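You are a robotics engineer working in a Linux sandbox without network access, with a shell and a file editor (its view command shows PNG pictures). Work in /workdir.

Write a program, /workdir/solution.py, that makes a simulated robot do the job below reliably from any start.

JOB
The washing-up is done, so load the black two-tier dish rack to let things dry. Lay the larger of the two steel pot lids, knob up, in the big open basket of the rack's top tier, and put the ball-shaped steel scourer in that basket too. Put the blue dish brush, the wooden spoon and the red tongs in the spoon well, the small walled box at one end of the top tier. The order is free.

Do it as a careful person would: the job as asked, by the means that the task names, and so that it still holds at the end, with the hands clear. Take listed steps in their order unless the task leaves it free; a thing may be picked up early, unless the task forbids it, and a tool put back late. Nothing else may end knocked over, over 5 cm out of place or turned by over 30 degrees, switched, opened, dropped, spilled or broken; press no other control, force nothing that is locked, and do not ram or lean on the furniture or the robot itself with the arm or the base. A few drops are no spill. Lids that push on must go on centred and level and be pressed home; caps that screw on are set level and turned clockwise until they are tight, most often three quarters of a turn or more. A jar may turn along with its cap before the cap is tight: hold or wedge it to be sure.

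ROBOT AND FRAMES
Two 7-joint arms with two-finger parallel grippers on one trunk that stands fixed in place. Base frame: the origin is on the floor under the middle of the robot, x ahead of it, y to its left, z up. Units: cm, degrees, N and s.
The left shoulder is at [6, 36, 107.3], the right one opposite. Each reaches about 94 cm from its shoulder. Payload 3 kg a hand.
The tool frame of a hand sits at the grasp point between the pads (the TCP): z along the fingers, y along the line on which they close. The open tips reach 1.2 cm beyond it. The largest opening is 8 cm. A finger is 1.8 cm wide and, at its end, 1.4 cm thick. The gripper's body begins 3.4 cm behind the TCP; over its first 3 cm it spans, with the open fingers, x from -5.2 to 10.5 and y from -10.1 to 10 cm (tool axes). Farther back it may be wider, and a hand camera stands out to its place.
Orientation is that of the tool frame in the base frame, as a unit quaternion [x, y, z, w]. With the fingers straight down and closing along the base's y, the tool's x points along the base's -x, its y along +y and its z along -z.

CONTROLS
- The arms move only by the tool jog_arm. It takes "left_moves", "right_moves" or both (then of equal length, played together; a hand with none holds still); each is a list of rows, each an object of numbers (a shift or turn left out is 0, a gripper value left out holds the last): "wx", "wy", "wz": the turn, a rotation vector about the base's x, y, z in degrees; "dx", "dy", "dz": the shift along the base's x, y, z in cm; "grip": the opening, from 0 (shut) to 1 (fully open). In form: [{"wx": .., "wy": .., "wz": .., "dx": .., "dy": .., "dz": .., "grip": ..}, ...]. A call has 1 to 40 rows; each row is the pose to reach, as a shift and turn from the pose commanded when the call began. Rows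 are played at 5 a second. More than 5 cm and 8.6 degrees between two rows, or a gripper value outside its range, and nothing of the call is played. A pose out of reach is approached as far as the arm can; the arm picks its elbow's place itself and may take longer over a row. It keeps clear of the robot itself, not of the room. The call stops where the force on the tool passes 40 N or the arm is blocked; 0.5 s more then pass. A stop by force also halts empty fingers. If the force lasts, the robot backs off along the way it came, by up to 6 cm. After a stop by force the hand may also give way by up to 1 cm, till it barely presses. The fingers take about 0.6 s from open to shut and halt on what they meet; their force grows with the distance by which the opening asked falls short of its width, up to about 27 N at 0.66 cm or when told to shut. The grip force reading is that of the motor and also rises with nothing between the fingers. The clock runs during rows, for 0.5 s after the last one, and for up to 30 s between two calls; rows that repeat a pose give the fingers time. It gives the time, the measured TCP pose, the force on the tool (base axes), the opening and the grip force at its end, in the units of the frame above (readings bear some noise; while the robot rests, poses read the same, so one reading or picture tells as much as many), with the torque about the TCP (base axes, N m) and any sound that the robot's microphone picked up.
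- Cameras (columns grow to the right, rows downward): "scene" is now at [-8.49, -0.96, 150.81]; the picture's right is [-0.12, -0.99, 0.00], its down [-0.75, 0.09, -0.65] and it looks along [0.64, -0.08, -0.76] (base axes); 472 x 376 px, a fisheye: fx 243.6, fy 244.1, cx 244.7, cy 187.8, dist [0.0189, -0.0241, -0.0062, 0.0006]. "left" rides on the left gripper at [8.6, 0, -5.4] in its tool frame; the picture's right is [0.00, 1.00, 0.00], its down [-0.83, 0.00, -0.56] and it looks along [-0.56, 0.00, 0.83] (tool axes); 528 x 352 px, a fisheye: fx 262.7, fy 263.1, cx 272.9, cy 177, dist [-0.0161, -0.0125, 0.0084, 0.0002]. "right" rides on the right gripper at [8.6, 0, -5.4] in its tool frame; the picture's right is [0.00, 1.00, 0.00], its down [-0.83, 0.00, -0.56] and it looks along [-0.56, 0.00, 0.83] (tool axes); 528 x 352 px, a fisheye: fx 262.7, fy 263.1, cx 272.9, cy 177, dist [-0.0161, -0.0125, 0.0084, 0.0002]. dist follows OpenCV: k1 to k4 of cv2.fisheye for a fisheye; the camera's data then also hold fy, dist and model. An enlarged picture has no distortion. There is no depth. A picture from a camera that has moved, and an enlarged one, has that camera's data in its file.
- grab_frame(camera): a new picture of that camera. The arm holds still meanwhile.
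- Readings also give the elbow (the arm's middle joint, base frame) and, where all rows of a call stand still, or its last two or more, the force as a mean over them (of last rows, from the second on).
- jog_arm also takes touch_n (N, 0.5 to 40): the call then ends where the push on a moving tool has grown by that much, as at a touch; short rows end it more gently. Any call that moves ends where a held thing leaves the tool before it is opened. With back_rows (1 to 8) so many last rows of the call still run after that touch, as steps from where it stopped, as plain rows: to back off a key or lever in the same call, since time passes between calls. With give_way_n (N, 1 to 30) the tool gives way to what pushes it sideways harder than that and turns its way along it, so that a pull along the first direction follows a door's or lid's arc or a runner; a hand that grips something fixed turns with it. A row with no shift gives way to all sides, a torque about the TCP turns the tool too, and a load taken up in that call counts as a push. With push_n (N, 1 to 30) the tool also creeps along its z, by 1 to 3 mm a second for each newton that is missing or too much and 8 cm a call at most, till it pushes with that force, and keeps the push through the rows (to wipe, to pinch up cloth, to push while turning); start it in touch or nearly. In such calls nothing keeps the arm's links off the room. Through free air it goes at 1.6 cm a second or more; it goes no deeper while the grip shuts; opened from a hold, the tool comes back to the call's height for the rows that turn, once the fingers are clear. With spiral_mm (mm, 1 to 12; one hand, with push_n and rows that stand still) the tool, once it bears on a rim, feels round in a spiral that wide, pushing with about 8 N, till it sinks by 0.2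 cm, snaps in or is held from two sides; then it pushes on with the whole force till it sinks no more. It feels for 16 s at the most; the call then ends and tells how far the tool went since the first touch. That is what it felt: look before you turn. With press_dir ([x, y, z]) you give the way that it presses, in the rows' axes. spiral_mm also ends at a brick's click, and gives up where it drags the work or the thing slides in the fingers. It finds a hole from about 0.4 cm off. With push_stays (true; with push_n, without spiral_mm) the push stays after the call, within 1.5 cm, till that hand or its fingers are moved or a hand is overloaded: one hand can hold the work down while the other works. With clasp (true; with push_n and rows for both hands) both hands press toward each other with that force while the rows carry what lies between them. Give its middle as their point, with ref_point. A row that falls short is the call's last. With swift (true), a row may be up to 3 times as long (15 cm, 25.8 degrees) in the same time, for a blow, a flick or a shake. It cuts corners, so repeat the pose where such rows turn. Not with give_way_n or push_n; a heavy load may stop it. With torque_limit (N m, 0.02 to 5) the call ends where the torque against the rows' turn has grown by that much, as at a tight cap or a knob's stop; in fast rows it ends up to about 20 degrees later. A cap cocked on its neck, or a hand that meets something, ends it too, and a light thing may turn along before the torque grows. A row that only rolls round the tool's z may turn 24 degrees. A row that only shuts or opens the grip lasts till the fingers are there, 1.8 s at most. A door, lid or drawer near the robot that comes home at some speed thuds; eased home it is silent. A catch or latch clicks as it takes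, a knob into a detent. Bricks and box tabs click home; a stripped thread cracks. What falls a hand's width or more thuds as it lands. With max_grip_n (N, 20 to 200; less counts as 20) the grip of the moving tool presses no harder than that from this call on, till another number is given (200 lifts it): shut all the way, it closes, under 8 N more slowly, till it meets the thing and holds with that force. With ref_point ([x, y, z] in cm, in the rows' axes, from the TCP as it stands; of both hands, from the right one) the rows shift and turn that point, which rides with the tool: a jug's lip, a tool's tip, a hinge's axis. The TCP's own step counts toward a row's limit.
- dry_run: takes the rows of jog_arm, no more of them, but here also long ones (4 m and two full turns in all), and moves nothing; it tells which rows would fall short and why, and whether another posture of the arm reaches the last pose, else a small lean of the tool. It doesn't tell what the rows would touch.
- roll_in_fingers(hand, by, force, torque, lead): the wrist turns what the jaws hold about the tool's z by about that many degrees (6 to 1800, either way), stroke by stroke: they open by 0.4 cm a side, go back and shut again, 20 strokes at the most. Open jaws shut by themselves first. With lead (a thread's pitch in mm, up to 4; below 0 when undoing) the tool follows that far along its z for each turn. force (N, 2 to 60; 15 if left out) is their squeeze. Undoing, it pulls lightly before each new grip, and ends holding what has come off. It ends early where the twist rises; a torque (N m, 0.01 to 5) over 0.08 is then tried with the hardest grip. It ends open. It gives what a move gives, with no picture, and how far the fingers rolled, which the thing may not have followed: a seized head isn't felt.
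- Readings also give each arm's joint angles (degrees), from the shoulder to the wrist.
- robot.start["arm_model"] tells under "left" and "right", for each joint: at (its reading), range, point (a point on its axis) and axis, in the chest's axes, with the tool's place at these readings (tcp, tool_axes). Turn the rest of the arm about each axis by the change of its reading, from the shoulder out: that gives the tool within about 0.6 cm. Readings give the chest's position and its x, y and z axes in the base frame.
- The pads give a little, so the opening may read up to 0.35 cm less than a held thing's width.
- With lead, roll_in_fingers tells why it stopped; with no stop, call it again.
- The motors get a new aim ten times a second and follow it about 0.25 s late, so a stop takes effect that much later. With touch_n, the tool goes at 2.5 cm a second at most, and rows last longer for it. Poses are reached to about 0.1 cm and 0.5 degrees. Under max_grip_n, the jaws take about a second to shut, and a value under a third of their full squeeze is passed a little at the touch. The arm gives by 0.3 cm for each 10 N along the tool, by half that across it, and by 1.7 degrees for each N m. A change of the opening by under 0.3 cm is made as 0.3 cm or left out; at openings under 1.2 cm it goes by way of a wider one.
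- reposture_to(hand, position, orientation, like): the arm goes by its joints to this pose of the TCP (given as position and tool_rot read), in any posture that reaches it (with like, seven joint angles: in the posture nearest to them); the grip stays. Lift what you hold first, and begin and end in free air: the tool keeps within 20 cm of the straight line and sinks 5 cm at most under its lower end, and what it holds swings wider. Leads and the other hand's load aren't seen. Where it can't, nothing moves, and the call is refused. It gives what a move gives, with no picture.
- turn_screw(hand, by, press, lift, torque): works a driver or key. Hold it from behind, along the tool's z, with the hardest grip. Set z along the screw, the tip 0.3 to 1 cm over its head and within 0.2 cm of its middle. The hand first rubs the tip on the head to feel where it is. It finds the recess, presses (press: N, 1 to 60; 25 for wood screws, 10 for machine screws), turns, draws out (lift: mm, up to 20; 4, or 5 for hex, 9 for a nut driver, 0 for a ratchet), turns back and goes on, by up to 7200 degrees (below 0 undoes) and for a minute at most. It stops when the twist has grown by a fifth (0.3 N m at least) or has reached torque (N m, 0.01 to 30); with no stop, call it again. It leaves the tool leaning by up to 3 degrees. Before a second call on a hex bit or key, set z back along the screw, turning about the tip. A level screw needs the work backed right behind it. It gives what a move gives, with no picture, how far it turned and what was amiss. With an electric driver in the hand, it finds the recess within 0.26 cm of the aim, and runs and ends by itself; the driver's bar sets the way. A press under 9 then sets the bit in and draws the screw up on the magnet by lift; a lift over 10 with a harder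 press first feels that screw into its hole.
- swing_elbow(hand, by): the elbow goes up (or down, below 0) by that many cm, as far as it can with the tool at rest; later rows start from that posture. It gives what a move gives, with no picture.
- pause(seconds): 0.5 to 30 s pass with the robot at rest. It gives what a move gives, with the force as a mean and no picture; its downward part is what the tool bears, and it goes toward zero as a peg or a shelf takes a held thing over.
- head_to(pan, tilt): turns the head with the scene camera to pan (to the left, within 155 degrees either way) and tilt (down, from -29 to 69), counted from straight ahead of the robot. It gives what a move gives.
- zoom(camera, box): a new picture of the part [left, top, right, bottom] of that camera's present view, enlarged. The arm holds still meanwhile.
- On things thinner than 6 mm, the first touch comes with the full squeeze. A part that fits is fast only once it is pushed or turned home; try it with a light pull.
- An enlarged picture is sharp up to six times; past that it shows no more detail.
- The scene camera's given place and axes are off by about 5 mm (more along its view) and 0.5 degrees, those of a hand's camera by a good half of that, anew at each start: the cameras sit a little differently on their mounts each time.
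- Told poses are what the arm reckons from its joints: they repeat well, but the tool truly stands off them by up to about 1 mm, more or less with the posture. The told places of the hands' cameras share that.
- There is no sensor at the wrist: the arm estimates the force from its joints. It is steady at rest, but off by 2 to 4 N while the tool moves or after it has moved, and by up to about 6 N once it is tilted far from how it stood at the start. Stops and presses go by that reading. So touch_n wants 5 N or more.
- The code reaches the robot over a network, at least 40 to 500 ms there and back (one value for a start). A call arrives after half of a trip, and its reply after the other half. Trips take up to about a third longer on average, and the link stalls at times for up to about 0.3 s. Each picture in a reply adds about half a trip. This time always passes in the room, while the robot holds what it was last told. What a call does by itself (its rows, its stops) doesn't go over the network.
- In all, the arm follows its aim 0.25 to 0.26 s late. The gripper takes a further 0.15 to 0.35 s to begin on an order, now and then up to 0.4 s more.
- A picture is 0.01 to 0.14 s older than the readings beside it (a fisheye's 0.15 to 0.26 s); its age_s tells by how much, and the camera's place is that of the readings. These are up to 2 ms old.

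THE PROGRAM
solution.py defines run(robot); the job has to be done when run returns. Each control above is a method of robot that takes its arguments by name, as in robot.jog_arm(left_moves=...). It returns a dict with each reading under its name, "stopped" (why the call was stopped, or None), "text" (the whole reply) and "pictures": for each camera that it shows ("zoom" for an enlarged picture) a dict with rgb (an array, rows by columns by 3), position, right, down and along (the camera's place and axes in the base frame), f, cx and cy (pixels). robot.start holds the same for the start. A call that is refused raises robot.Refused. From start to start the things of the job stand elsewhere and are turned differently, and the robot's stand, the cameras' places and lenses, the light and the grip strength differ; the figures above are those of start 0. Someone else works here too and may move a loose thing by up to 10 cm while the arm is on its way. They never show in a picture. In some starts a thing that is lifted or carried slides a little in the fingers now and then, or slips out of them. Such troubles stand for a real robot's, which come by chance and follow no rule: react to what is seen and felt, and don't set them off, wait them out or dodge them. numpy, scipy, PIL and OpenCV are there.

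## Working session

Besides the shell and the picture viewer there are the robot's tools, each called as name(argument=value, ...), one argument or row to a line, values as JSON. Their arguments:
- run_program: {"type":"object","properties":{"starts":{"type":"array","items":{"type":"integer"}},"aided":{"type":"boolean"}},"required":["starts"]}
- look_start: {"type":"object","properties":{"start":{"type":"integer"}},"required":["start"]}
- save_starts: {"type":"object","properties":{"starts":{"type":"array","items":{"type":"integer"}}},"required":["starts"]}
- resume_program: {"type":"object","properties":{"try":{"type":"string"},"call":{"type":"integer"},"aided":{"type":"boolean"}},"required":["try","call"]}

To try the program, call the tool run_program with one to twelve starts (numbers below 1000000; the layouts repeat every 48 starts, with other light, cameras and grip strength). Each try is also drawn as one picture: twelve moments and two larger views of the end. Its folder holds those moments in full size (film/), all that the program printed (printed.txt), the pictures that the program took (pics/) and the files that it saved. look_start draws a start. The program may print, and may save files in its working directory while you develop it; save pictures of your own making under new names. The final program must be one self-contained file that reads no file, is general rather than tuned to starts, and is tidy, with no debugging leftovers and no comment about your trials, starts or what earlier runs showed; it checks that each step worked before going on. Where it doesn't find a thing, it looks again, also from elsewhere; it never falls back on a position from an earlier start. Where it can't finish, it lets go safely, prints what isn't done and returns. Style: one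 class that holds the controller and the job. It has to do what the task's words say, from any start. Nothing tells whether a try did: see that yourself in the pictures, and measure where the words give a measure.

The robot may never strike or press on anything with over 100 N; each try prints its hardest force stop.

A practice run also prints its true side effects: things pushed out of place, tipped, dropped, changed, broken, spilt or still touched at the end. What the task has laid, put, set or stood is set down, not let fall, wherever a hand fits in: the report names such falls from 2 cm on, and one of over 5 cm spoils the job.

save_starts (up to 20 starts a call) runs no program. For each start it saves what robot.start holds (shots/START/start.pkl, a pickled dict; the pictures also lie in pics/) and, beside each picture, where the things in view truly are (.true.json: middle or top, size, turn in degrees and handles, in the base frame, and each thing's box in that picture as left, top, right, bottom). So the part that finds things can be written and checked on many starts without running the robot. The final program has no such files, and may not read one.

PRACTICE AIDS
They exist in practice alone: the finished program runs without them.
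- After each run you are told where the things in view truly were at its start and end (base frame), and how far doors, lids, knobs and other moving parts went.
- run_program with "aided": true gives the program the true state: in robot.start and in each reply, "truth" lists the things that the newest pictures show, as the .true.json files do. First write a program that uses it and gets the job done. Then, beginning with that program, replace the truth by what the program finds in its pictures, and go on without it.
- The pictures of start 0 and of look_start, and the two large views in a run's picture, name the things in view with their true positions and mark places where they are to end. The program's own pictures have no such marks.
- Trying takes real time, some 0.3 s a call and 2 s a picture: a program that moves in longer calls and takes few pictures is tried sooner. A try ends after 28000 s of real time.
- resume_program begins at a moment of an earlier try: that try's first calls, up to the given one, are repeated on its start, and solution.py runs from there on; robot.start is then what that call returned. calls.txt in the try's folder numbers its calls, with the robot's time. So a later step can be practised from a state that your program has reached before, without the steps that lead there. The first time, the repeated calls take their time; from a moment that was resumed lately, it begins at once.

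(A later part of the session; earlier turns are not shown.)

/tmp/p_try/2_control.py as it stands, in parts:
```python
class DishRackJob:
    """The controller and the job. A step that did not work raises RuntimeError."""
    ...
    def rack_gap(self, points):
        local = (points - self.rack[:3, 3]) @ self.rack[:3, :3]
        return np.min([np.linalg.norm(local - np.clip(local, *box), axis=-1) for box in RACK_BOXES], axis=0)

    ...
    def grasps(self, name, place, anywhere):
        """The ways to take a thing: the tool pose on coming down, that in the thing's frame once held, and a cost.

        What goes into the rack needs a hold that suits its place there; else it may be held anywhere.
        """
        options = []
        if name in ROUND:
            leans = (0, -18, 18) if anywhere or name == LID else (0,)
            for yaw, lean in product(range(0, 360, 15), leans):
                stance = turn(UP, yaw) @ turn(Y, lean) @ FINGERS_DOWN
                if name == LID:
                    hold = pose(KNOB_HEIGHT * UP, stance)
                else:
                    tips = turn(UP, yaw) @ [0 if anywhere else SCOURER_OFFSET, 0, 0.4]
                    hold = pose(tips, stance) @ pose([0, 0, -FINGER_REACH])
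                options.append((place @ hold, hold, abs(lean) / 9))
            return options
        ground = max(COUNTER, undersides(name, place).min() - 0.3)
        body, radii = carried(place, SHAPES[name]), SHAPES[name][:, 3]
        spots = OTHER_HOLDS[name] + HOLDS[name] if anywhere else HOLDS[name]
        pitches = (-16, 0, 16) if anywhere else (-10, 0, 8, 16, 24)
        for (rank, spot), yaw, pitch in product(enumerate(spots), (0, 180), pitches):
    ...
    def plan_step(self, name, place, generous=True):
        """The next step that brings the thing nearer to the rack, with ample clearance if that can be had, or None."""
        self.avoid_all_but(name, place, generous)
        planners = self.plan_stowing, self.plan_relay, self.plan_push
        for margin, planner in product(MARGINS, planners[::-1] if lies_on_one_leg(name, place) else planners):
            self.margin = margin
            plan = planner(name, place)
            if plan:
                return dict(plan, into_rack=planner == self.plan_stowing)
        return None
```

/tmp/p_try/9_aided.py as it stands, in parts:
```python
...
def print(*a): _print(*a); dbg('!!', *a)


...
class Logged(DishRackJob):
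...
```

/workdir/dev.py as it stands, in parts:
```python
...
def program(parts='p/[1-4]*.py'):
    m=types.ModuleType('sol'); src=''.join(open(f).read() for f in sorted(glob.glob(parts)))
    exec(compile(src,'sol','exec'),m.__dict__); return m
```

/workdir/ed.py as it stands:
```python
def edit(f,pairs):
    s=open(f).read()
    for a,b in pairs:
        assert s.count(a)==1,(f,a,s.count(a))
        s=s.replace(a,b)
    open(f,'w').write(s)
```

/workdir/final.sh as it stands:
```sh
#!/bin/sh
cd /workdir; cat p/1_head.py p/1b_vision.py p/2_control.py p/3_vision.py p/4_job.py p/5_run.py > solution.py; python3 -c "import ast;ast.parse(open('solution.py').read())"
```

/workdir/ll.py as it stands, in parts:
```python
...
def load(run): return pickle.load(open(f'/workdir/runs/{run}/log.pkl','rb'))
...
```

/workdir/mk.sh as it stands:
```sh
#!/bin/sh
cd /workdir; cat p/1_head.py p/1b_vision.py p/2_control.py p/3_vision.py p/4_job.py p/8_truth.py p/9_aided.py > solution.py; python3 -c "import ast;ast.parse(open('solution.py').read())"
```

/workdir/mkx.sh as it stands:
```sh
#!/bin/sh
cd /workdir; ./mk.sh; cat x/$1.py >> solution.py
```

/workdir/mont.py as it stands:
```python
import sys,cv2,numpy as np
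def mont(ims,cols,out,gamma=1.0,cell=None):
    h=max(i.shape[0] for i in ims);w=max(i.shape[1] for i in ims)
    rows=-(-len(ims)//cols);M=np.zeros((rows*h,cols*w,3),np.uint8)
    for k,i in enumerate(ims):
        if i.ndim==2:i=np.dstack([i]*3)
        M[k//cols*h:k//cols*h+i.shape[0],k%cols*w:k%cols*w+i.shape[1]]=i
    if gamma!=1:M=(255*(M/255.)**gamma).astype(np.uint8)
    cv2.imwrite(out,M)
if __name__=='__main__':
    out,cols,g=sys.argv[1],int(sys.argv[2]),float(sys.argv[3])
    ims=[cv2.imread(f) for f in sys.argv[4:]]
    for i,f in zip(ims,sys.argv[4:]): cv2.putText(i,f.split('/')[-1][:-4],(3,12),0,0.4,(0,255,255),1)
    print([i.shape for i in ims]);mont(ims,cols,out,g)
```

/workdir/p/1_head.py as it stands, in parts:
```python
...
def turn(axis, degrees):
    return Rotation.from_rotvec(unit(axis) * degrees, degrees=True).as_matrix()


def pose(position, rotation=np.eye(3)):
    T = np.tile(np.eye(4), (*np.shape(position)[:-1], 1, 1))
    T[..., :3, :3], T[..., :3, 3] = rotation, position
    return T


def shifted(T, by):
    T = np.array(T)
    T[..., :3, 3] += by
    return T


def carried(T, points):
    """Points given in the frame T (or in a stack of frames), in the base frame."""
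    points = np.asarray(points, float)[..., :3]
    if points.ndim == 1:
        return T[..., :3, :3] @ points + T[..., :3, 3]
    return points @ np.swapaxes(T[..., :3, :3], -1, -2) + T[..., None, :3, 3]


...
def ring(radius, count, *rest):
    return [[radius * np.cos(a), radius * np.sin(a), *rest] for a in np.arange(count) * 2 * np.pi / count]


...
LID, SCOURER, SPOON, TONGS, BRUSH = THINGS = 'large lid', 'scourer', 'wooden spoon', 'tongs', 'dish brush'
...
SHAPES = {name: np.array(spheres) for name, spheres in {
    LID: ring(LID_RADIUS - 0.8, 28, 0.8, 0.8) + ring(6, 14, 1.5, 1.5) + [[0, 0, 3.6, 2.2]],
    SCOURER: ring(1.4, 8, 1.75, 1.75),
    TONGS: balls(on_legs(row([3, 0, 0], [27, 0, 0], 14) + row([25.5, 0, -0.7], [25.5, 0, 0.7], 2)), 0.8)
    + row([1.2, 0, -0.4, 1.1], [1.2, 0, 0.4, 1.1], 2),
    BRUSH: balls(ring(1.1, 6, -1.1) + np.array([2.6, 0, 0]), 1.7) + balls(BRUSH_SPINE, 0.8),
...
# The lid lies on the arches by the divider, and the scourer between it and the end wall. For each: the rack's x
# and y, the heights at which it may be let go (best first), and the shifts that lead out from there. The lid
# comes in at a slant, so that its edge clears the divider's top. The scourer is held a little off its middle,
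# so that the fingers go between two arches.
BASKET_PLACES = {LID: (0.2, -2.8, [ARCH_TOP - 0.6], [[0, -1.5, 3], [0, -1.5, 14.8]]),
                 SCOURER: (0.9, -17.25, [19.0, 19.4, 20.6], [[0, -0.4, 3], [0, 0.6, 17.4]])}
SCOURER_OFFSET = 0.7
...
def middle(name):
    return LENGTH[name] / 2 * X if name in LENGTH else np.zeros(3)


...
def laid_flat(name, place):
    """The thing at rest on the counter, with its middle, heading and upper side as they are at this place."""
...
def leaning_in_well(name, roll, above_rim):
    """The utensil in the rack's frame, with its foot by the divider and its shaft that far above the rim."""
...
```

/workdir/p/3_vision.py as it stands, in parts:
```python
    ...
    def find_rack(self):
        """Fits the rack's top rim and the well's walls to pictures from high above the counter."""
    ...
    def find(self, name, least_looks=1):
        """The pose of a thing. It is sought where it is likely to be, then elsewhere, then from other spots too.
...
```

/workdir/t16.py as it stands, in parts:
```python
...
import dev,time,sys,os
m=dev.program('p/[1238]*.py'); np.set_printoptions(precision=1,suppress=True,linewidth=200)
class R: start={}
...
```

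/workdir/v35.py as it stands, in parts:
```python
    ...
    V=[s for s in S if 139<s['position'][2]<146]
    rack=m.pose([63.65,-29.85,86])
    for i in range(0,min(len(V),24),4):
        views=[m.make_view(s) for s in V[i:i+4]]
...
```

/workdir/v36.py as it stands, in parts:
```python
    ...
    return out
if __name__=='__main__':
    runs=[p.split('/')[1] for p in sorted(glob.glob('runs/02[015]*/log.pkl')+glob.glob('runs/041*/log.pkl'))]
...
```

run_program(
  starts=[1083,1084,1085,1086,1087,1088,1089,1090,1091,1092,1093,1094],
)

```text
start 1083: the program ran to its end; ended at 449 s after 277 calls; force stops 0; side effects: none; picture: runs/046_start1083/film.png
truly, at the start (base frame, cm): large steel lid middle [64.0, 17.0, 88.9], turned 180.0 degrees; dish rack top basket top [64.3, -31.5, 103.6], turned 180.0 degrees; steel scourer middle [69.5, 34.7, 87.7], turned 46.0 degrees; dish brush middle [81.0, 31.0, 88.0], turned -88.0 degrees; dish rack spoon well top [58.9, -9.8, 103.6], turned 180.0 degrees; wooden spoon middle [65.0, 45.0, 86.8], turned 180.0 degrees; tongs middle [64.6, -55.9, 87.5], turned -168.0 degrees; dish rack middle [62.5, -24.5, 99.7], turned 180.0 degrees
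truly, at the end (base frame, cm): large steel lid middle [64.1, -28.0, 111.2], turned 150.0 degrees; dish rack top basket top [64.3, -31.5, 103.6], turned 180.0 degrees; steel scourer middle [62.2, 1.4, 87.7], turned 51.0 degrees; dish brush middle [58.5, -7.4, 113.4], turned -87.0 degrees; wooden spoon middle [55.4, -4.6, 112.9], turned -94.0 degrees; tongs middle [60.6, -5.1, 112.9], turned 94.0 degrees
truly, parts that move: kettle lid turns from 0 (shut) to 82 (open) degrees: -0 at the start, -0 to -0 on the way, -0 at the end; kitchen scale tare button slides from 0 (shut) to 2 (open) mm: -0 at the start, -0 to -0 on the way, -0 at the end; kettle switch turns from 0 (shut) to 14 (open) degrees: 0 at the start, 0 to 0 on the way, 0 at the end; top drawer slides from 0 (shut) to 515 (open) mm: -0 at the start, -0 to -0 on the way, -0 at the end; right low cupboard door turns from 0 (shut) to 108 (open) degrees: 0 at the start, 0 to 0 on the way, 0 at the end
scourer: it has left the fingers
tongs: it has left the fingers
Not done: scourer: the hands cannot get at it

start 1084: the program ran to its end; ended at 580 s after 334 calls; force stops 0; side effects: none; picture: runs/046_start1084/film.png
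truly, at the start (base frame, cm): large steel lid middle [69.0, 17.0, 88.9], turned 180.0 degrees; dish rack top basket top [69.3, -31.5, 103.6], turned 180.0 degrees; steel scourer middle [66.3, 34.2, 87.7], turned -165.0 degrees; dish brush middle [86.0, 31.0, 88.0], turned -88.0 degrees; dish rack spoon well top [63.9, -9.8, 103.6], turned 180.0 degrees; wooden spoon middle [70.0, 45.0, 86.8], turned 180.0 degrees; tongs middle [66.4, -60.4, 87.5], turned -179.0 degrees
truly, at the end (base frame, cm): large steel lid middle [69.7, -28.2, 111.2], turned 150.0 degrees; dish rack top basket top [69.3, -31.5, 103.6], turned 180.0 degrees; steel scourer middle [69.5, -42.2, 105.6], turned 105.0 degrees; dish brush middle [63.3, -6.5, 112.5], turned -88.0 degrees; dish rack spoon well top [63.9, -9.8, 103.6], turned 180.0 degrees; wooden spoon middle [61.0, -4.4, 113.1], turned -96.0 degrees; tongs middle [65.6, -4.7, 113.1], turned 93.0 degrees
truly, parts that move: kettle lid turns from 0 (shut) to 82 (open) degrees: -0 at the start, -0 to -0 on the way, -0 at the end; kettle switch turns from 0 (shut) to 14 (open) degrees: 0 at the start, 0 to 0 on the way, 0 at the end; kitchen scale tare button slides from 0 (shut) to 2 (open) mm: -0 at the start, -0 to -0 on the way, -0 at the end; top drawer slides from 0 (shut) to 515 (open) mm: -0 at the start, -0 to -0 on the way, -0 at the end; right low cupboard door turns from 0 (shut) to 108 (open) degrees: 0 at the start, 0 to 0 on the way, 0 at the end; induction plate heat dial turns from 210 (shut) to 0 (open) degrees: 210 at the start, 210 to 210 on the way, 210 at the end
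scourer: it is no longer where it was seen
dish brush: it has left the fingers
The rack is loaded.

start 1085: the program ran to its end; ended at 449 s after 247 calls; force stops 0; side effects: none; picture: runs/046_start1085/film.png
truly, at the start (base frame, cm): large steel lid middle [64.0, 17.0, 88.9], turned 180.0 degrees; dish rack top basket top [64.4, -31.5, 103.6], turned -180.0 degrees; steel scourer middle [68.4, 36.3, 87.7], turned -82.0 degrees; dish brush middle [82.3, 33.7, 88.0], turned 89.0 degrees; dish rack spoon well top [59.0, -9.8, 103.6], turned -180.0 degrees; wooden spoon middle [61.1, 47.3, 86.8], turned -168.0 degrees; tongs middle [65.5, -58.5, 87.5], turned 180.0 degrees; dish rack middle [62.5, -24.4, 99.7], turned -180.0 degrees
truly, at the end (base frame, cm): large steel lid middle [64.4, -28.1, 111.1], turned 149.0 degrees; dish rack top basket top [64.3, -31.5, 103.6], turned -180.0 degrees; steel scourer middle [64.5, -41.7, 105.3], turned -153.0 degrees; dish brush middle [58.0, -7.0, 113.2], turned -84.0 degrees; dish rack spoon well top [58.9, -9.8, 103.6], turned -180.0 degrees; wooden spoon middle [56.2, -4.3, 113.1], turned -97.0 degrees; tongs middle [60.5, -5.0, 112.9], turned 92.0 degrees
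truly, parts that move: kettle lid turns from 0 (shut) to 82 (open) degrees: -0 at the start, -0 to -0 on the way, -0 at the end; kitchen scale tare button slides from 0 (shut) to 2 (open) mm: -0 at the start, -0 to -0 on the way, -0 at the end; kettle switch turns from 0 (shut) to 14 (open) degrees: 0 at the start, 0 to 0 on the way, 0 at the end; top drawer slides from 0 (shut) to 515 (open) mm: -0 at the start, -0 to -0 on the way, -0 at the end; right low cupboard door turns from 0 (shut) to 108 (open) degrees: 0 at the start, 0 to 0 on the way, 0 at the end; induction plate heat dial turns from 210 (shut) to 0 (open) degrees: 210 at the start, 210 to 210 on the way, 210 at the end
The rack is loaded.

start 1086: the program ran to its end; ended at 773 s after 383 calls; force stops 0; side effects: none; picture: runs/046_start1086/film.png
truly, at the start (base frame, cm): large steel lid middle [65.3, 20.7, 88.9], turned -95.0 degrees; dish rack top basket top [69.4, -26.5, 103.6], turned -180.0 degrees; steel scourer middle [74.1, 40.0, 87.7], turned -178.0 degrees; dish brush middle [86.0, 36.0, 88.0], turned -88.0 degrees; dish rack spoon well top [64.0, -4.8, 103.6], turned -180.0 degrees; wooden spoon middle [70.0, 50.0, 86.8], turned 180.0 degrees; tongs middle [80.3, -49.9, 87.5], turned 10.0 degrees
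truly, at the end (base frame, cm): large steel lid middle [69.4, -24.1, 111.2], turned -124.0 degrees; dish rack top basket top [69.3, -26.9, 103.6], turned 180.0 degrees; steel scourer middle [69.2, -38.2, 105.7], turned 104.0 degrees; dish brush middle [62.9, -2.4, 112.9], turned -81.0 degrees; dish rack spoon well top [63.9, -5.2, 103.6], turned 180.0 degrees; wooden spoon middle [60.8, 0.2, 113.0], turned -94.0 degrees; tongs middle [65.3, -0.3, 112.9], turned 93.0 degrees
truly, parts that move: kitchen scale tare button slides from 0 (shut) to 2 (open) mm: -0 at the start, -0 to -0 on the way, -0 at the end; kettle switch turns from 0 (shut) to 14 (open) degrees: 0 at the start, 0 to 0 on the way, 0 at the end; top drawer slides from 0 (shut) to 515 (open) mm: -0 at the start, -0 to -0 on the way, -0 at the end; right low cupboard door turns from 0 (shut) to 108 (open) degrees: 0 at the start, 0 to 0 on the way, 0 at the end; second drawer slides from 0 (shut) to 515 (open) mm: 0 at the start, 0 to 0 on the way, 0 at the end; kettle lid turns from 0 (shut) to 82 (open) degrees: -0 at the start, -0 to -0 on the way, -0 at the end
scourer: the right hand met something on its way
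scourer: the right hand met something on its way
scourer: it is no longer where it was seen
The rack is loaded.

start 1087: the program ran to its end; ended at 419 s after 222 calls; force stops 0; side effects: none; picture: runs/046_start1087/film.png
truly, at the start (base frame, cm): large steel lid middle [62.9, 14.1, 88.9], turned -86.0 degrees; dish rack top basket top [64.4, -31.5, 103.6], turned -180.0 degrees; steel scourer middle [56.9, 34.4, 87.7], turned 47.0 degrees; dish brush middle [81.0, 31.0, 88.0], turned -88.0 degrees; dish rack spoon well top [59.0, -9.8, 103.6], turned -180.0 degrees; wooden spoon middle [65.0, 45.0, 86.8], turned 180.0 degrees; tongs middle [65.5, -58.5, 87.5], turned 180.0 degrees; dish rack middle [62.5, -24.4, 99.7], turned -180.0 degrees
truly, at the end (base frame, cm): large steel lid middle [63.5, -28.3, 111.2], turned -116.0 degrees; dish rack top basket top [64.3, -31.6, 103.6], turned 180.0 degrees; steel scourer middle [64.5, -42.4, 105.7], turned -44.0 degrees; dish brush middle [57.5, -7.1, 113.0], turned -84.0 degrees; dish rack spoon well top [58.9, -9.9, 103.6], turned 180.0 degrees; wooden spoon middle [55.8, -4.3, 113.2], turned -93.0 degrees; tongs middle [60.3, -5.0, 112.9], turned 93.0 degrees
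truly, parts that move: kettle lid turns from 0 (shut) to 82 (open) degrees: -0 at the start, -0 to -0 on the way, -0 at the end; kitchen scale tare button slides from 0 (shut) to 2 (open) mm: -0 at the start, -0 to -0 on the way, -0 at the end; kettle switch turns from 0 (shut) to 14 (open) degrees: 0 at the start, 0 to 0 on the way, 0 at the end; top drawer slides from 0 (shut) to 515 (open) mm: -0 at the start, -0 to -0 on the way, -0 at the end; right low cupboard door turns from 0 (shut) to 108 (open) degrees: 0 at the start, 0 to 0 on the way, 0 at the end
The rack is loaded.

start 1088: the program ran to its end; ended at 512 s after 278 calls; force stops 0; side effects: none; picture: runs/046_start1088/film.png
truly, at the start (base frame, cm): large steel lid middle [61.7, 15.2, 88.9], turned 102.0 degrees; dish rack top basket top [64.3, -31.5, 103.6], turned 180.0 degrees; steel scourer middle [60.0, 54.1, 87.7], turned 83.0 degrees; dish brush middle [63.1, 33.4, 88.0], turned 6.0 degrees; dish rack spoon well top [58.9, -9.8, 103.6], turned 180.0 degrees; wooden spoon middle [65.0, 45.0, 86.8], turned 180.0 degrees; tongs middle [65.5, -58.5, 87.5], turned 180.0 degrees
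truly, at the end (base frame, cm): large steel lid middle [64.4, -28.1, 111.1], turned 72.0 degrees; dish rack top basket top [64.3, -31.5, 103.6], turned 180.0 degrees; steel scourer middle [64.4, -41.8, 105.3], turned -122.0 degrees; dish brush middle [57.0, -7.1, 113.1], turned -82.0 degrees; dish rack spoon well top [58.9, -9.8, 103.6], turned 180.0 degrees; wooden spoon middle [56.1, -4.2, 113.2], turned -94.0 degrees; tongs middle [60.3, -5.1, 112.8], turned 95.0 degrees
truly, parts that move: kettle lid turns from 0 (shut) to 82 (open) degrees: -0 at the start, -0 to -0 on the way, -0 at the end; kettle switch turns from 0 (shut) to 14 (open) degrees: 0 at the start, 0 to 0 on the way, 0 at the end; kitchen scale tare button slides from 0 (shut) to 2 (open) mm: -0 at the start, -0 to -0 on the way, -0 at the end; top drawer slides from 0 (shut) to 515 (open) mm: -0 at the start, -0 to -0 on the way, -0 at the end; induction plate heat dial turns from 210 (shut) to 0 (open) degrees: 210 at the start, 210 to 210 on the way, 210 at the end; second drawer slides from 0 (shut) to 515 (open) mm: 0 at the start, 0 to 0 on the way, 0 at the end; right low cupboard door turns from 0 (shut) to 108 (open) degrees: 0 at the start, 0 to 0 on the way, 0 at the end
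scourer: it has left the fingers
The rack is loaded.

start 1089: the program ran to its end; ended at 397 s after 219 calls; force stops 0; side effects: none; picture: runs/046_start1089/film.png
truly, at the start (base frame, cm): large steel lid middle [58.2, 12.2, 88.9], turned -92.0 degrees; dish rack top basket top [64.4, -31.5, 103.6], turned -180.0 degrees; steel scourer middle [56.7, 33.4, 87.7], turned 78.0 degrees; dish brush middle [81.0, 31.0, 88.0], turned -88.0 degrees; dish rack spoon well top [59.0, -9.8, 103.6], turned -180.0 degrees; wooden spoon middle [65.0, 45.0, 86.8], turned 180.0 degrees; tongs middle [68.7, -56.1, 87.5], turned 175.0 degrees; dish rack middle [62.5, -24.4, 99.7], turned -180.0 degrees
truly, at the end (base frame, cm): large steel lid middle [64.5, -28.0, 111.1], turned -121.0 degrees; dish rack top basket top [64.3, -31.5, 103.6], turned -180.0 degrees; steel scourer middle [64.4, -41.8, 105.3], turned 31.0 degrees; dish brush middle [59.0, -7.5, 113.5], turned -88.0 degrees; dish rack spoon well top [58.9, -9.8, 103.6], turned -180.0 degrees; wooden spoon middle [55.9, -4.6, 112.9], turned -92.0 degrees; tongs middle [60.9, -5.0, 112.9], turned 94.0 degrees
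truly, parts that move: kettle lid turns from 0 (shut) to 82 (open) degrees: -0 at the start, -0 to -0 on the way, -0 at the end; kitchen scale tare button slides from 0 (shut) to 2 (open) mm: -0 at the start, -0 to -0 on the way, -0 at the end; kettle switch turns from 0 (shut) to 14 (open) degrees: 0 at the start, 0 to 0 on the way, 0 at the end; top drawer slides from 0 (shut) to 515 (open) mm: -0 at the start, -0 to -0 on the way, -0 at the end; right low cupboard door turns from 0 (shut) to 108 (open) degrees: 0 at the start, 0 to 0 on the way, 0 at the end
The rack is loaded.

start 1090: the program ran to its end; ended at 403 s after 216 calls; force stops 0; side effects: none; picture: runs/046_start1090/film.png
truly, at the start (base frame, cm): large steel lid middle [64.0, 12.0, 88.9], turned 180.0 degrees; dish rack top basket top [64.3, -36.5, 103.6], turned 180.0 degrees; steel scourer middle [55.7, 28.9, 87.7], turned -22.0 degrees; dish brush middle [81.0, 26.0, 88.0], turned -88.0 degrees; dish rack spoon well top [58.9, -14.8, 103.6], turned 180.0 degrees; wooden spoon middle [65.0, 40.0, 86.8], turned 180.0 degrees; tongs middle [62.8, -67.1, 87.5], turned -126.0 degrees; dish rack middle [62.5, -29.5, 99.7], turned 180.0 degrees
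truly, at the end (base frame, cm): large steel lid middle [63.9, -32.7, 111.2], turned 135.0 degrees; dish rack top basket top [64.3, -36.5, 103.6], turned 180.0 degrees; steel scourer middle [64.4, -46.1, 105.3], turned -103.0 degrees; dish brush middle [55.9, -12.2, 111.6], turned -66.0 degrees; dish rack spoon well top [58.9, -14.8, 103.6], turned 180.0 degrees; wooden spoon middle [52.8, -9.8, 112.7], turned -76.0 degrees; tongs middle [60.0, -10.0, 112.9], turned 93.0 degrees; dish rack middle [62.5, -29.5, 99.7], turned 180.0 degrees
truly, parts that move: kettle lid turns from 0 (shut) to 82 (open) degrees: -0 at the start, -0 to -0 on the way, -0 at the end; kitchen scale tare button slides from 0 (shut) to 2 (open) mm: -0 at the start, -0 to -0 on the way, -0 at the end; kettle switch turns from 0 (shut) to 14 (open) degrees: 0 at the start, 0 to 0 on the way, 0 at the end; top drawer slides from 0 (shut) to 515 (open) mm: -0 at the start, -0 to -0 on the way, -0 at the end; right low cupboard door turns from 0 (shut) to 108 (open) degrees: 0 at the start, 0 to 0 on the way, 0 at the end
The rack is loaded.

start 1091: the program ran to its end; ended at 390 s after 218 calls; force stops 0; side effects: none; picture: runs/046_start1091/film.png
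truly, at the start (base frame, cm): large steel lid middle [62.2, 16.0, 88.9], turned -20.0 degrees; dish rack top basket top [64.4, -31.5, 103.6], turned -180.0 degrees; steel scourer middle [60.6, 35.9, 87.7], turned -26.0 degrees; dish brush middle [81.0, 31.0, 88.0], turned -88.0 degrees; dish rack spoon well top [59.0, -9.8, 103.6], turned -180.0 degrees; wooden spoon middle [65.0, 45.0, 86.8], turned 180.0 degrees; tongs middle [66.3, -62.6, 87.5], turned -65.0 degrees; dish rack middle [62.5, -24.4, 99.7], turned -180.0 degrees
truly, at the end (base frame, cm): large steel lid middle [63.8, -28.0, 111.2], turned -51.0 degrees; dish rack top basket top [64.3, -31.5, 103.6], turned -180.0 degrees; steel scourer middle [64.4, -41.6, 105.3], turned -111.0 degrees; dish brush middle [58.7, -7.5, 113.4], turned -90.0 degrees; dish rack spoon well top [58.9, -9.8, 103.6], turned -180.0 degrees; wooden spoon middle [55.6, -4.6, 112.9], turned -96.0 degrees; tongs middle [60.4, -5.0, 112.9], turned 93.0 degrees
truly, parts that move: kettle lid turns from 0 (shut) to 82 (open) degrees: -0 at the start, -0 to -0 on the way, -0 at the end; kitchen scale tare button slides from 0 (shut) to 2 (open) mm: -0 at the start, -0 to -0 on the way, -0 at the end; kettle switch turns from 0 (shut) to 14 (open) degrees: 0 at the start, 0 to 0 on the way, 0 at the end; top drawer slides from 0 (shut) to 515 (open) mm: -0 at the start, -0 to -0 on the way, -0 at the end; right low cupboard door turns from 0 (shut) to 108 (open) degrees: 0 at the start, 0 to 0 on the way, 0 at the end
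The rack is loaded.

start 1092: the program ran to its end; ended at 477 s after 222 calls; force stops 0; side effects: none; picture: runs/046_start1092/film.png
truly, at the start (base frame, cm): large steel lid middle [62.9, 14.3, 88.9], turned 93.0 degrees; dish rack top basket top [64.3, -31.5, 103.6], turned 180.0 degrees; steel scourer middle [65.0, 33.9, 87.7], turned 26.0 degrees; dish brush middle [81.0, 31.0, 88.0], turned -88.0 degrees; dish rack spoon well top [58.9, -9.8, 103.6], turned 180.0 degrees; wooden spoon middle [65.0, 45.0, 86.8], turned 180.0 degrees; tongs middle [65.1, -53.9, 87.5], turned 8.0 degrees; dish rack middle [62.5, -24.5, 99.7], turned 180.0 degrees
truly, at the end (base frame, cm): large steel lid middle [64.3, -28.3, 111.1], turned 60.0 degrees; dish rack top basket top [64.3, -31.6, 103.6], turned 180.0 degrees; steel scourer middle [64.3, -42.8, 105.6], turned -49.0 degrees; dish brush middle [56.7, -6.7, 112.1], turned -81.0 degrees; dish rack spoon well top [58.9, -9.9, 103.6], turned 180.0 degrees; wooden spoon middle [55.1, -4.5, 113.1], turned -92.0 degrees; tongs middle [60.4, -4.9, 113.0], turned 93.0 degrees
truly, parts that move: kettle lid turns from 0 (shut) to 82 (open) degrees: -0 at the start, -0 to -0 on the way, -0 at the end; kitchen scale tare button slides from 0 (shut) to 2 (open) mm: -0 at the start, -0 to -0 on the way, -0 at the end; kettle switch turns from 0 (shut) to 14 (open) degrees: 0 at the start, 0 to 0 on the way, 0 at the end; top drawer slides from 0 (shut) to 515 (open) mm: -0 at the start, -0 to -0 on the way, -0 at the end; right low cupboard door turns from 0 (shut) to 108 (open) degrees: 0 at the start, 0 to 0 on the way, 0 at the end
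The rack is loaded.

start 1093: the program ran to its end; ended at 478 s after 271 calls; force stops 0; side effects: none; picture: runs/046_start1093/film.png
truly, at the start (base frame, cm): large steel lid middle [66.8, 13.9, 88.9], turned 71.0 degrees; dish rack top basket top [69.3, -31.5, 103.6], turned 180.0 degrees; steel scourer middle [61.5, 35.9, 87.7], turned -167.0 degrees; dish brush middle [86.0, 31.0, 88.0], turned -88.0 degrees; dish rack spoon well top [63.9, -9.8, 103.6], turned 180.0 degrees; wooden spoon middle [68.2, 49.0, 86.8], turned -176.0 degrees; tongs middle [66.5, -61.7, 87.5], turned 39.0 degrees
truly, at the end (base frame, cm): large steel lid middle [68.9, -28.2, 111.2], turned 45.0 degrees; dish rack top basket top [69.3, -31.5, 103.6], turned 180.0 degrees; steel scourer middle [69.4, -41.8, 105.3], turned 121.0 degrees; dish brush middle [62.0, -6.6, 112.3], turned -74.0 degrees; wooden spoon middle [59.1, -4.7, 112.8], turned -85.0 degrees; tongs middle [65.7, -5.0, 112.9], turned 97.0 degrees
truly, parts that move: kitchen scale tare button slides from 0 (shut) to 2 (open) mm: -0 at the start, -0 to -0 on the way, -0 at the end; kettle lid turns from 0 (shut) to 82 (open) degrees: -0 at the start, -0 to -0 on the way, -0 at the end; kettle switch turns from 0 (shut) to 14 (open) degrees: 0 at the start, 0 to 0 on the way, 0 at the end; top drawer slides from 0 (shut) to 515 (open) mm: -0 at the start, -0 to -0 on the way, -0 at the end; right low cupboard door turns from 0 (shut) to 108 (open) degrees: 0 at the start, 0 to 0 on the way, 0 at the end; induction plate heat dial turns from 210 (shut) to 0 (open) degrees: 210 at the start, 210 to 210 on the way, 210 at the end
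dish brush: it has left the fingers
The rack is loaded.

start 1094: the program ran to its end; ended at 528 s after 297 calls; force stops 0; side effects: none; picture: runs/046_start1094/film.png
truly, at the start (base frame, cm): large steel lid middle [64.8, 14.4, 88.9], turned 97.0 degrees; dish rack top basket top [69.3, -31.5, 103.6], turned 180.0 degrees; steel scourer middle [70.0, 35.0, 87.7], turned -30.0 degrees; dish brush middle [86.0, 31.0, 88.0], turned -88.0 degrees; dish rack spoon well top [63.9, -9.8, 103.6], turned 180.0 degrees; wooden spoon middle [70.0, 45.0, 86.8], turned 180.0 degrees; tongs middle [67.8, -57.3, 87.5], turned 6.0 degrees; dish rack middle [67.5, -24.5, 99.7], turned 180.0 degrees
truly, at the end (base frame, cm): large steel lid middle [68.8, -28.2, 111.2], turned 69.0 degrees; dish rack top basket top [69.3, -31.5, 103.6], turned 180.0 degrees; steel scourer middle [69.4, -41.8, 105.3], turned -90.0 degrees; dish brush middle [62.0, -6.6, 112.2], turned -82.0 degrees; dish rack spoon well top [63.9, -9.8, 103.6], turned 180.0 degrees; wooden spoon middle [60.4, -4.4, 113.1], turned -93.0 degrees; tongs middle [65.2, -5.0, 112.9], turned 93.0 degrees
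truly, parts that move: kitchen scale tare button slides from 0 (shut) to 2 (open) mm: -0 at the start, -0 to -0 on the way, -0 at the end; kettle lid turns from 0 (shut) to 82 (open) degrees: -0 at the start, -0 to -0 on the way, -0 at the end; kettle switch turns from 0 (shut) to 14 (open) degrees: 0 at the start, 0 to 0 on the way, 0 at the end; top drawer slides from 0 (shut) to 515 (open) mm: -0 at the start, -0 to -0 on the way, -0 at the end; right low cupboard door turns from 0 (shut) to 108 (open) degrees: 0 at the start, 0 to 0 on the way, 0 at the end
large lid: it is no longer where it was seen
The rack is loaded.
```

```bash
cd /workdir; cp solution.py old/final_045.py; cp -r p old/p_045; python3 - <<'E'
import glob,json,numpy as np,cv2
from mont import mont
d='runs/046_start1083'
F=[(f,json.load(open(f))['position']) for f in sorted(glob.glob(d+'/pics/*_zoom.json'))]
L=[f for f,p in F if p[1]>10 and 125<p[2]<137]
ims=[]
for f in [L[-8],L[-7],L[-4]]:
    im=cv2.imread(f[:-4]+'png'); cv2.putText(im,f[-13:-10],(5,20),0,0.7,(0,255,255),2); ims.append(im)
mont(ims,3,'m0.png',0.7)
E
awk '$1>=44 && $1<=150 {printf "%s:%s%s ", $1, int($2), substr($4,1,1)} END{print ""}' runs/046_start1083/calls.txt; echo;  awk '$1>=75 && $1<=260 {printf "%s%s ", $1, substr($4,1,1)} END{print ""}' runs/046_start1086/calls.txt
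```

```text
44:72z 45:73r 46:73z 47:75r 48:75z 49:77r 50:77z 51:82r 52:84r 53:84z 54:87r 55:87z 56:88r 57:88z 58:90r 59:90z 60:97r 61:98r 62:99j 63:102j 64:102z 65:103j 66:106j 67:108j 68:109j 69:110r 70:111j 71:117j 72:118j 73:121j 74:124j 75:125r 76:126r 77:126z 78:128r 79:128z 80:129r 81:129z 82:131r 83:131z 84:134r 85:136r 86:138r 87:139j 88:142j 89:142z 90:143j 91:145j 92:148j 93:149j 94:152j 95:154j 96:155j 97:156j 98:158r 99:160r 100:160z 101:161r 102:161z 103:163r 104:163z 105:165r 106:165z 107:170r 108:172r 109:172z 110:173r 111:173z 112:175r 113:175z 114:177r 115:177z 116:179r 117:181r 118:181z 119:183r 120:183z 121:185r 122:185z 123:187r 124:187z 125:191r 126:194r 127:196r 128:198r 129:199j 130:203j 131:203z 132:204j 133:207j 134:208j 135:210j 136:214j 137:216r 138:218r 139:218z 140:225j 141:229j 142:230j 143:233j 144:235j 145:237r 146:240r 147:240z 148:242r 149:242z 150:244r 

75r 76z 77r 78z 79r 80z 81r 82z 83r 84r 85r 86j 87j 88z 89j 90j 91j 92j 93j 94r 95j 96j 97j 98r 99j 100j 101j 102j 103j 104j 105j 106r 107r 108z 109r 110z 111r 112z 113r 114z 115r 116r 117z 118r 119z 120r 121z 122r 123z 124r 125r 126r 127j 128j 129z 130j 131j 132j 133j 134j 135r 136j 137j 138j 139r 140j 141j 142j 143j 144j 145j 146j 147r 148r 149z 150r 151z 152r 153z 154r 155z 156r 157r 158z 159r 160z 161r 162z 163r 164z 165r 166r 167r 168j 169j 170z 171j 172j 173r 174r 175z 176r 177z 178r 179z 180r 181z 182r 183r 184z 185r 186z 187r 188z 189r 190z 191r 192r 193j 194j 195z 196j 197j 198j 199j 200r 201j 202j 203j 204j 205j 206r 207r 208z 209r 210z 211r 212z 213r 214z 215r 216r 217r 218j 219j 220z 221j 222j 223j 224j 225j 226r 227j 228j 229j 230j 231j 232j 233r 234r 235z 236r 237z 238r 239z 240r 241z 242r 243r 244z 245r 246z 247r 248z 249r 250z 251r 252r 253r 254j 255j 256z 257j 258j 259j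 260j 
```

View /workdir/m0.png

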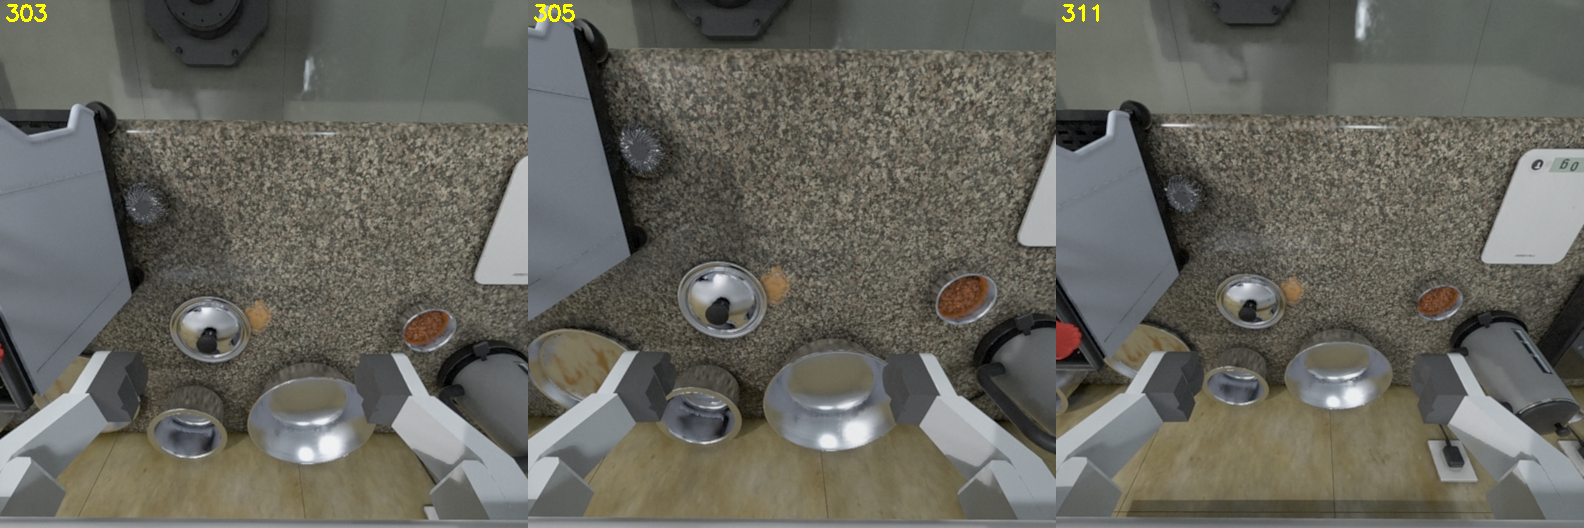

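```bash
cd /workdir; sed -i 's/rack=m.pose(\[63.65,-29.85,86\])/rack=m.pose([float(sys.argv[2]),float(sys.argv[3]),86])/; s/min(len(V),24)/min(len(V),8)/; s/; print({k:v for k,v in S\[0\].items() if k!=.rgb.})//' v35.py; python3 v35.py runs/046_start1086 68.7 -19.85; cat > solution.py <<'E'
import numpy as np
def run(robot):
    s=robot.start
    print([l for l in s['text'].split('\n') if l.startswith(('right_pos','right_tool','right_con','right_grip','stopped'))])
    r=robot.grab_frame(camera='right')
    for t in r.get('truth',[]):
        if 'lid' in t['name'] or 'basket' in t['name'] or 'scour' in t['name']: print(t)
E
```

```text
['006', '008', '010', '013'] [ 0.14 -0.38] 0.1 0.41
['055', '058', '060', '062'] [ 0.13 -0.35] 0.1 0.39
```

resume_program(
  try="046_start1086",
  call=137,
  aided=true,
)

```text
start 1086: the program ran to its end; ended at 272 s after 1 calls; force stops 0; side effects: scourer is still touched; picture: runs/047_start1086/film.png
truly, at the start (base frame, cm): large steel lid middle [65.3, 20.7, 88.9], turned -95.0 degrees; dish rack top basket top [69.4, -26.5, 103.6], turned -180.0 degrees; steel scourer middle [74.1, 40.0, 87.7], turned -178.0 degrees; dish brush middle [86.0, 36.0, 88.0], turned -88.0 degrees; dish rack spoon well top [64.0, -4.8, 103.6], turned -180.0 degrees; wooden spoon middle [70.0, 50.0, 86.8], turned 180.0 degrees; tongs middle [80.3, -49.9, 87.5], turned 10.0 degrees
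truly, at the end (base frame, cm): large steel lid middle [69.5, -23.8, 111.2], turned -124.0 degrees; dish rack top basket top [69.3, -26.6, 103.6], turned 180.0 degrees; steel scourer middle [69.8, -37.9, 113.3], turned 105.0 degrees; dish brush middle [86.0, 36.0, 88.0], turned -88.0 degrees; dish rack spoon well top [63.9, -4.9, 103.6], turned 180.0 degrees; wooden spoon middle [70.0, 50.0, 86.8], turned 180.0 degrees; tongs middle [80.3, -49.9, 87.5], turned 10.0 degrees; dish rack middle [67.5, -19.5, 99.7], turned 180.0 degrees; sponge middle [89.0, -66.3, 88.4]; black-rimmed bowl middle [89.6, -67.4, 88.2], turned 180.0 degrees
truly, parts that move: kitchen scale tare button slides from 0 (shut) to 2 (open) mm: -0 at the start, -0 to -0 on the way, -0 at the end; kettle switch turns from 0 (shut) to 14 (open) degrees: 0 at the start, 0 to 0 on the way, 0 at the end; top drawer slides from 0 (shut) to 515 (open) mm: -0 at the start, -0 to -0 on the way, -0 at the end; right low cupboard door turns from 0 (shut) to 108 (open) degrees: 0 at the start, 0 to 0 on the way, 0 at the end
['right_position: [69.82, -36.64, 112.99]', 'right_tool_rot: [0.71, -0.705, 0.003, -0.002]', 'right_contact_force: [1.2, 2.8, 1.3]', 'right_gripper_width: 3.77', "stopped in row 2 (right hand): the force on the tool changed by as much as was asked; the commanded pose now lies on the row's line, as far along as the tool got"]
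{'name': 'large steel lid', 'centre': [69.5, -23.8, 111.2], 'size': [21.4, 21.4, 5.8], 'yaw': -124.0, 'tilt': 1, 'foot_top_z': [108.1, 114.2], 'handles': [[69.5, -23.7, 113.3]]}
{'name': 'dish rack top basket', 'top': [69.3, -26.6, 103.6], 'size': [22.0, 28.0], 'yaw': 180.0}
{'name': 'steel scourer', 'centre': [69.8, -37.9, 113.3], 'size': [7.4, 7.4, 3.5], 'yaw': 105.0, 'tilt': 10, 'foot_top_z': [110.8, 115.8]}
```

```bash
cd /workdir; python3 - <<'E'
from ed import edit
edit('p/1_head.py',[("[[0, -0.4, 3], [0, 0.6, 17.4]]","[[0, -0.4, 3], [0, 4, 17.4]]"),
("""# and y, the heights at which it may be let go (best first), and the shifts that lead out from there. The lid
# comes in at a slant, so that its edge clears the divider's top. The scourer is held a little off its middle,
# so that the fingers go between two arches.""",
"""# and y, the heights at which it may be let go (best first), and the shifts that lead out from there. Both come
# in at a slant, to clear the top of the divider or of the end wall. The scourer is held a little off its
# middle, so that the fingers go between two arches.""")])
edit('p/2_control.py',[("""            leans = (0, -18, 18) if anywhere or name == LID else (0,)
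""","""            leans = (0, -18, 18) if name == LID else (0, -18, 18, -28, 28) if anywhere else (0,)
"""),("0 if anywhere else SCOURER_OFFSET, 0, 0.4]","0 if anywhere else SCOURER_OFFSET, 0, 0.4 + abs(lean) / 70]")])
E
./final.sh
cat > t17.py <<'E'
import dev,time,sys,os,numpy as np
from multiprocessing import Pool
m=dev.program(os.environ.get('P','p')+'/[1238]*.py'); np.set_printoptions(precision=1,suppress=True,linewidth=200)
class R: start={}
def job(off,n):
    j=m.DishRackJob(R); off=np.array([*off,0.]); j.rack=m.pose(np.array([63.65,-24.85,86])+off)
    j.relief={'left':np.array([np.array(p)+c for c,r,z in [((105,31,0),11.8,94),((85,52.5,0),5,90),((88,10,0),2,91),((88,10,0),8,87.5),((84.6,-72.4,0),8.4,90.5)] for p in m.ring(r+.7,60,z)])+off}
    j.stowed={k:j.rack@(m.pose([.2,-3.4,22.2]) if k==m.LID else m.pose([1,-17.5,17.6]) if k==m.SCOURER else m.shifted(m.leaning_in_well(k,0,0),[0,-0.8,0])) for k in m.THINGS[:m.THINGS.index(n)]}
    return j
def code(j,p):
    if not p: return '--'
    c='P' if 'push' in p else 'D' if p['into_rack'] else 'R'
    return (c if j.margin==1 else c.lower())+p['hand'][0]
def one(a):
    off,n,x,y,yaw=a; j=job(off,n); P=m.laid_flat(n,j.rack@m.pose([x,y,0],m.turn(m.UP,yaw))@m.pose(-m.middle(n)))
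    if (j.rack_gap(m.carried(P,m.SHAPES[n]))-m.SHAPES[n][:,3]).min()<-0.6: return '##'
    return code(j,j.plan_step(n,P) or j.plan_step(n,P,False))
if __name__=='__main__':
    n=[k for k in m.THINGS if sys.argv[1] in k][0]; offs,xs,ys,yaws=map(eval,sys.argv[2:6])
    with Pool(2) as pool:
        for off in offs:
            for yaw in yaws:
                r=pool.map(one,[(off,n,x,y,yaw) for x in xs for y in ys]); print(off,'yaw',yaw,'y',ys)
                for i,x in enumerate(xs): print('%4d'%x,*r[i*len(ys):(i+1)*len(ys)],flush=True)
E
time OMP_NUM_THREADS=1 python3 t17.py scourer "[(0,0),(5,-5)]" "[-11,-2,6,14]" "[25.9,26.4,27.5,29,31,33,36]" "[0]"
```

```text
(0, 0) yaw 0 y [25.9, 26.4, 27.5, 29, 31, 33, 36]
 -11 Rl Rl Rl Rl Rl Dr Dr
  -2 Rl Rl Rl Rl Rl Rl Dr
   6 Rl Rl Rl Rl Rl Rl Rl
  14 rl rl Rl Rl Rl Rl Rl
(5, -5) yaw 0 y [25.9, 26.4, 27.5, 29, 31, 33, 36]
 -11 Rr Rr Rr Rr Rl Dr Dr
  -2 Rl Rr Rr Rr Rl Rl Dr
   6 Rl Rr Rr Rr Rl Rl Rl
  14 rl -- -- rl Rl Rl Rl
real	2m8.395s
user	3m25.771s
sys	0m11.328s
```

resume_program(
  try="046_start1083",
  call=98,
)

```text
start 1083: the program ran to its end; ended at 470 s after 194 calls; force stops 0; side effects: none; picture: runs/048_start1083/film.png
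truly, at the start (base frame, cm): large steel lid middle [64.0, 17.0, 88.9], turned 180.0 degrees; dish rack top basket top [64.3, -31.5, 103.6], turned 180.0 degrees; steel scourer middle [69.5, 34.7, 87.7], turned 46.0 degrees; dish brush middle [81.0, 31.0, 88.0], turned -88.0 degrees; dish rack spoon well top [58.9, -9.8, 103.6], turned 180.0 degrees; wooden spoon middle [65.0, 45.0, 86.8], turned 180.0 degrees; tongs middle [64.6, -55.9, 87.5], turned -168.0 degrees; dish rack middle [62.5, -24.5, 99.7], turned 180.0 degrees
truly, at the end (base frame, cm): large steel lid middle [64.1, -28.0, 111.2], turned 150.0 degrees; dish rack top basket top [64.3, -31.5, 103.6], turned 180.0 degrees; steel scourer middle [62.2, 1.4, 87.7], turned 51.0 degrees; dish brush middle [58.6, -7.4, 113.4], turned -85.0 degrees; wooden spoon middle [55.6, -4.6, 112.9], turned -93.0 degrees; tongs middle [60.6, -4.8, 113.0], turned 92.0 degrees
truly, parts that move: kettle lid turns from 0 (shut) to 82 (open) degrees: -0 at the start, -0 to -0 on the way, -0 at the end; kitchen scale tare button slides from 0 (shut) to 2 (open) mm: -0 at the start, -0 to -0 on the way, -0 at the end; kettle switch turns from 0 (shut) to 14 (open) degrees: 0 at the start, 0 to 0 on the way, 0 at the end; top drawer slides from 0 (shut) to 515 (open) mm: -0 at the start, -0 to -0 on the way, -0 at the end; right low cupboard door turns from 0 (shut) to 108 (open) degrees: 0 at the start, 0 to 0 on the way, 0 at the end
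tongs: it has left the fingers
Not done: scourer: the hands cannot get at it
```

```bash
cd /workdir; (OMP_NUM_THREADS=1 timeout 560 python3 t17.py spoon "[(0,0)]" "[0,8]" "[25,28,32,37,42]" "[0,30,150,180]")
```

```text
(0, 0) yaw 0 y [25, 28, 32, 37, 42]
   0 -- -- Pl Dl Dl
   8 -- -- Pl Dl Dl
(0, 0) yaw 30 y [25, 28, 32, 37, 42]
   0 ## ## Dl Dl Dl
   8 ## ## Dl Dl Dl
(0, 0) yaw 150 y [25, 28, 32, 37, 42]
   0 ## ## Dr Dl Dl
   8 -- -- Dl Dl Dl
(0, 0) yaw 180 y [25, 28, 32, 37, 42]
   0 -- -- Pl Dl Dl
   8 -- -- Pl Dl Dl
```

```bash
cd /workdir; cat > x/stop.py <<'E'


def run(robot):
    job = Logged(robot)
    try:
        job.find_rack()
        place = job.find(SCOURER)
        job.plan_step(SCOURER, place)
        pickle.dump(dict(place=place, rack=job.rack, relief=job.relief), open('state.pkl', 'wb'))
    finally:
        pickle.dump(job.log, open('log.pkl', 'wb'))
E
./mkx.sh stop
```

```text
(no output)
```

resume_program(
  try="046_start1083",
  call=98,
  aided=true,
)

```text
start 1083: the program ran to its end; ended at 182 s after 19 calls; force stops 0; side effects: none; picture: runs/049_start1083/film.png
truly, at the start (base frame, cm): large steel lid middle [64.0, 17.0, 88.9], turned 180.0 degrees; dish rack top basket top [64.3, -31.5, 103.6], turned 180.0 degrees; steel scourer middle [69.5, 34.7, 87.7], turned 46.0 degrees; dish brush middle [81.0, 31.0, 88.0], turned -88.0 degrees; dish rack spoon well top [58.9, -9.8, 103.6], turned 180.0 degrees; wooden spoon middle [65.0, 45.0, 86.8], turned 180.0 degrees; tongs middle [64.6, -55.9, 87.5], turned -168.0 degrees; dish rack middle [62.5, -24.5, 99.7], turned 180.0 degrees
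truly, at the end (base frame, cm): large steel lid middle [64.1, -28.0, 111.2], turned 150.0 degrees; steel scourer middle [62.2, 1.4, 87.7], turned 51.0 degrees; dish brush middle [81.0, 31.0, 88.0], turned -88.0 degrees; wooden spoon middle [65.0, 45.0, 86.8], turned 180.0 degrees; tongs middle [64.6, -55.9, 87.5], turned -168.0 degrees; kitchen scale tare button middle [56.4, 62.5, 87.9], slid to -0.0 (shut 0.0, open 0.2); lentil bowl middle [85.0, 52.5, 88.0], turned 180.0 degrees; kitchen scale middle [65.0, 68.0, 86.9], turned -90.0 degrees
truly, parts that move: kettle lid turns from 0 (shut) to 82 (open) degrees: -0 at the start, -0 to -0 on the way, -0 at the end; kitchen scale tare button slides from 0 (shut) to 2 (open) mm: -0 at the start, -0 to -0 on the way, -0 at the end; kettle switch turns from 0 (shut) to 14 (open) degrees: 0 at the start, 0 to 0 on the way, 0 at the end
```

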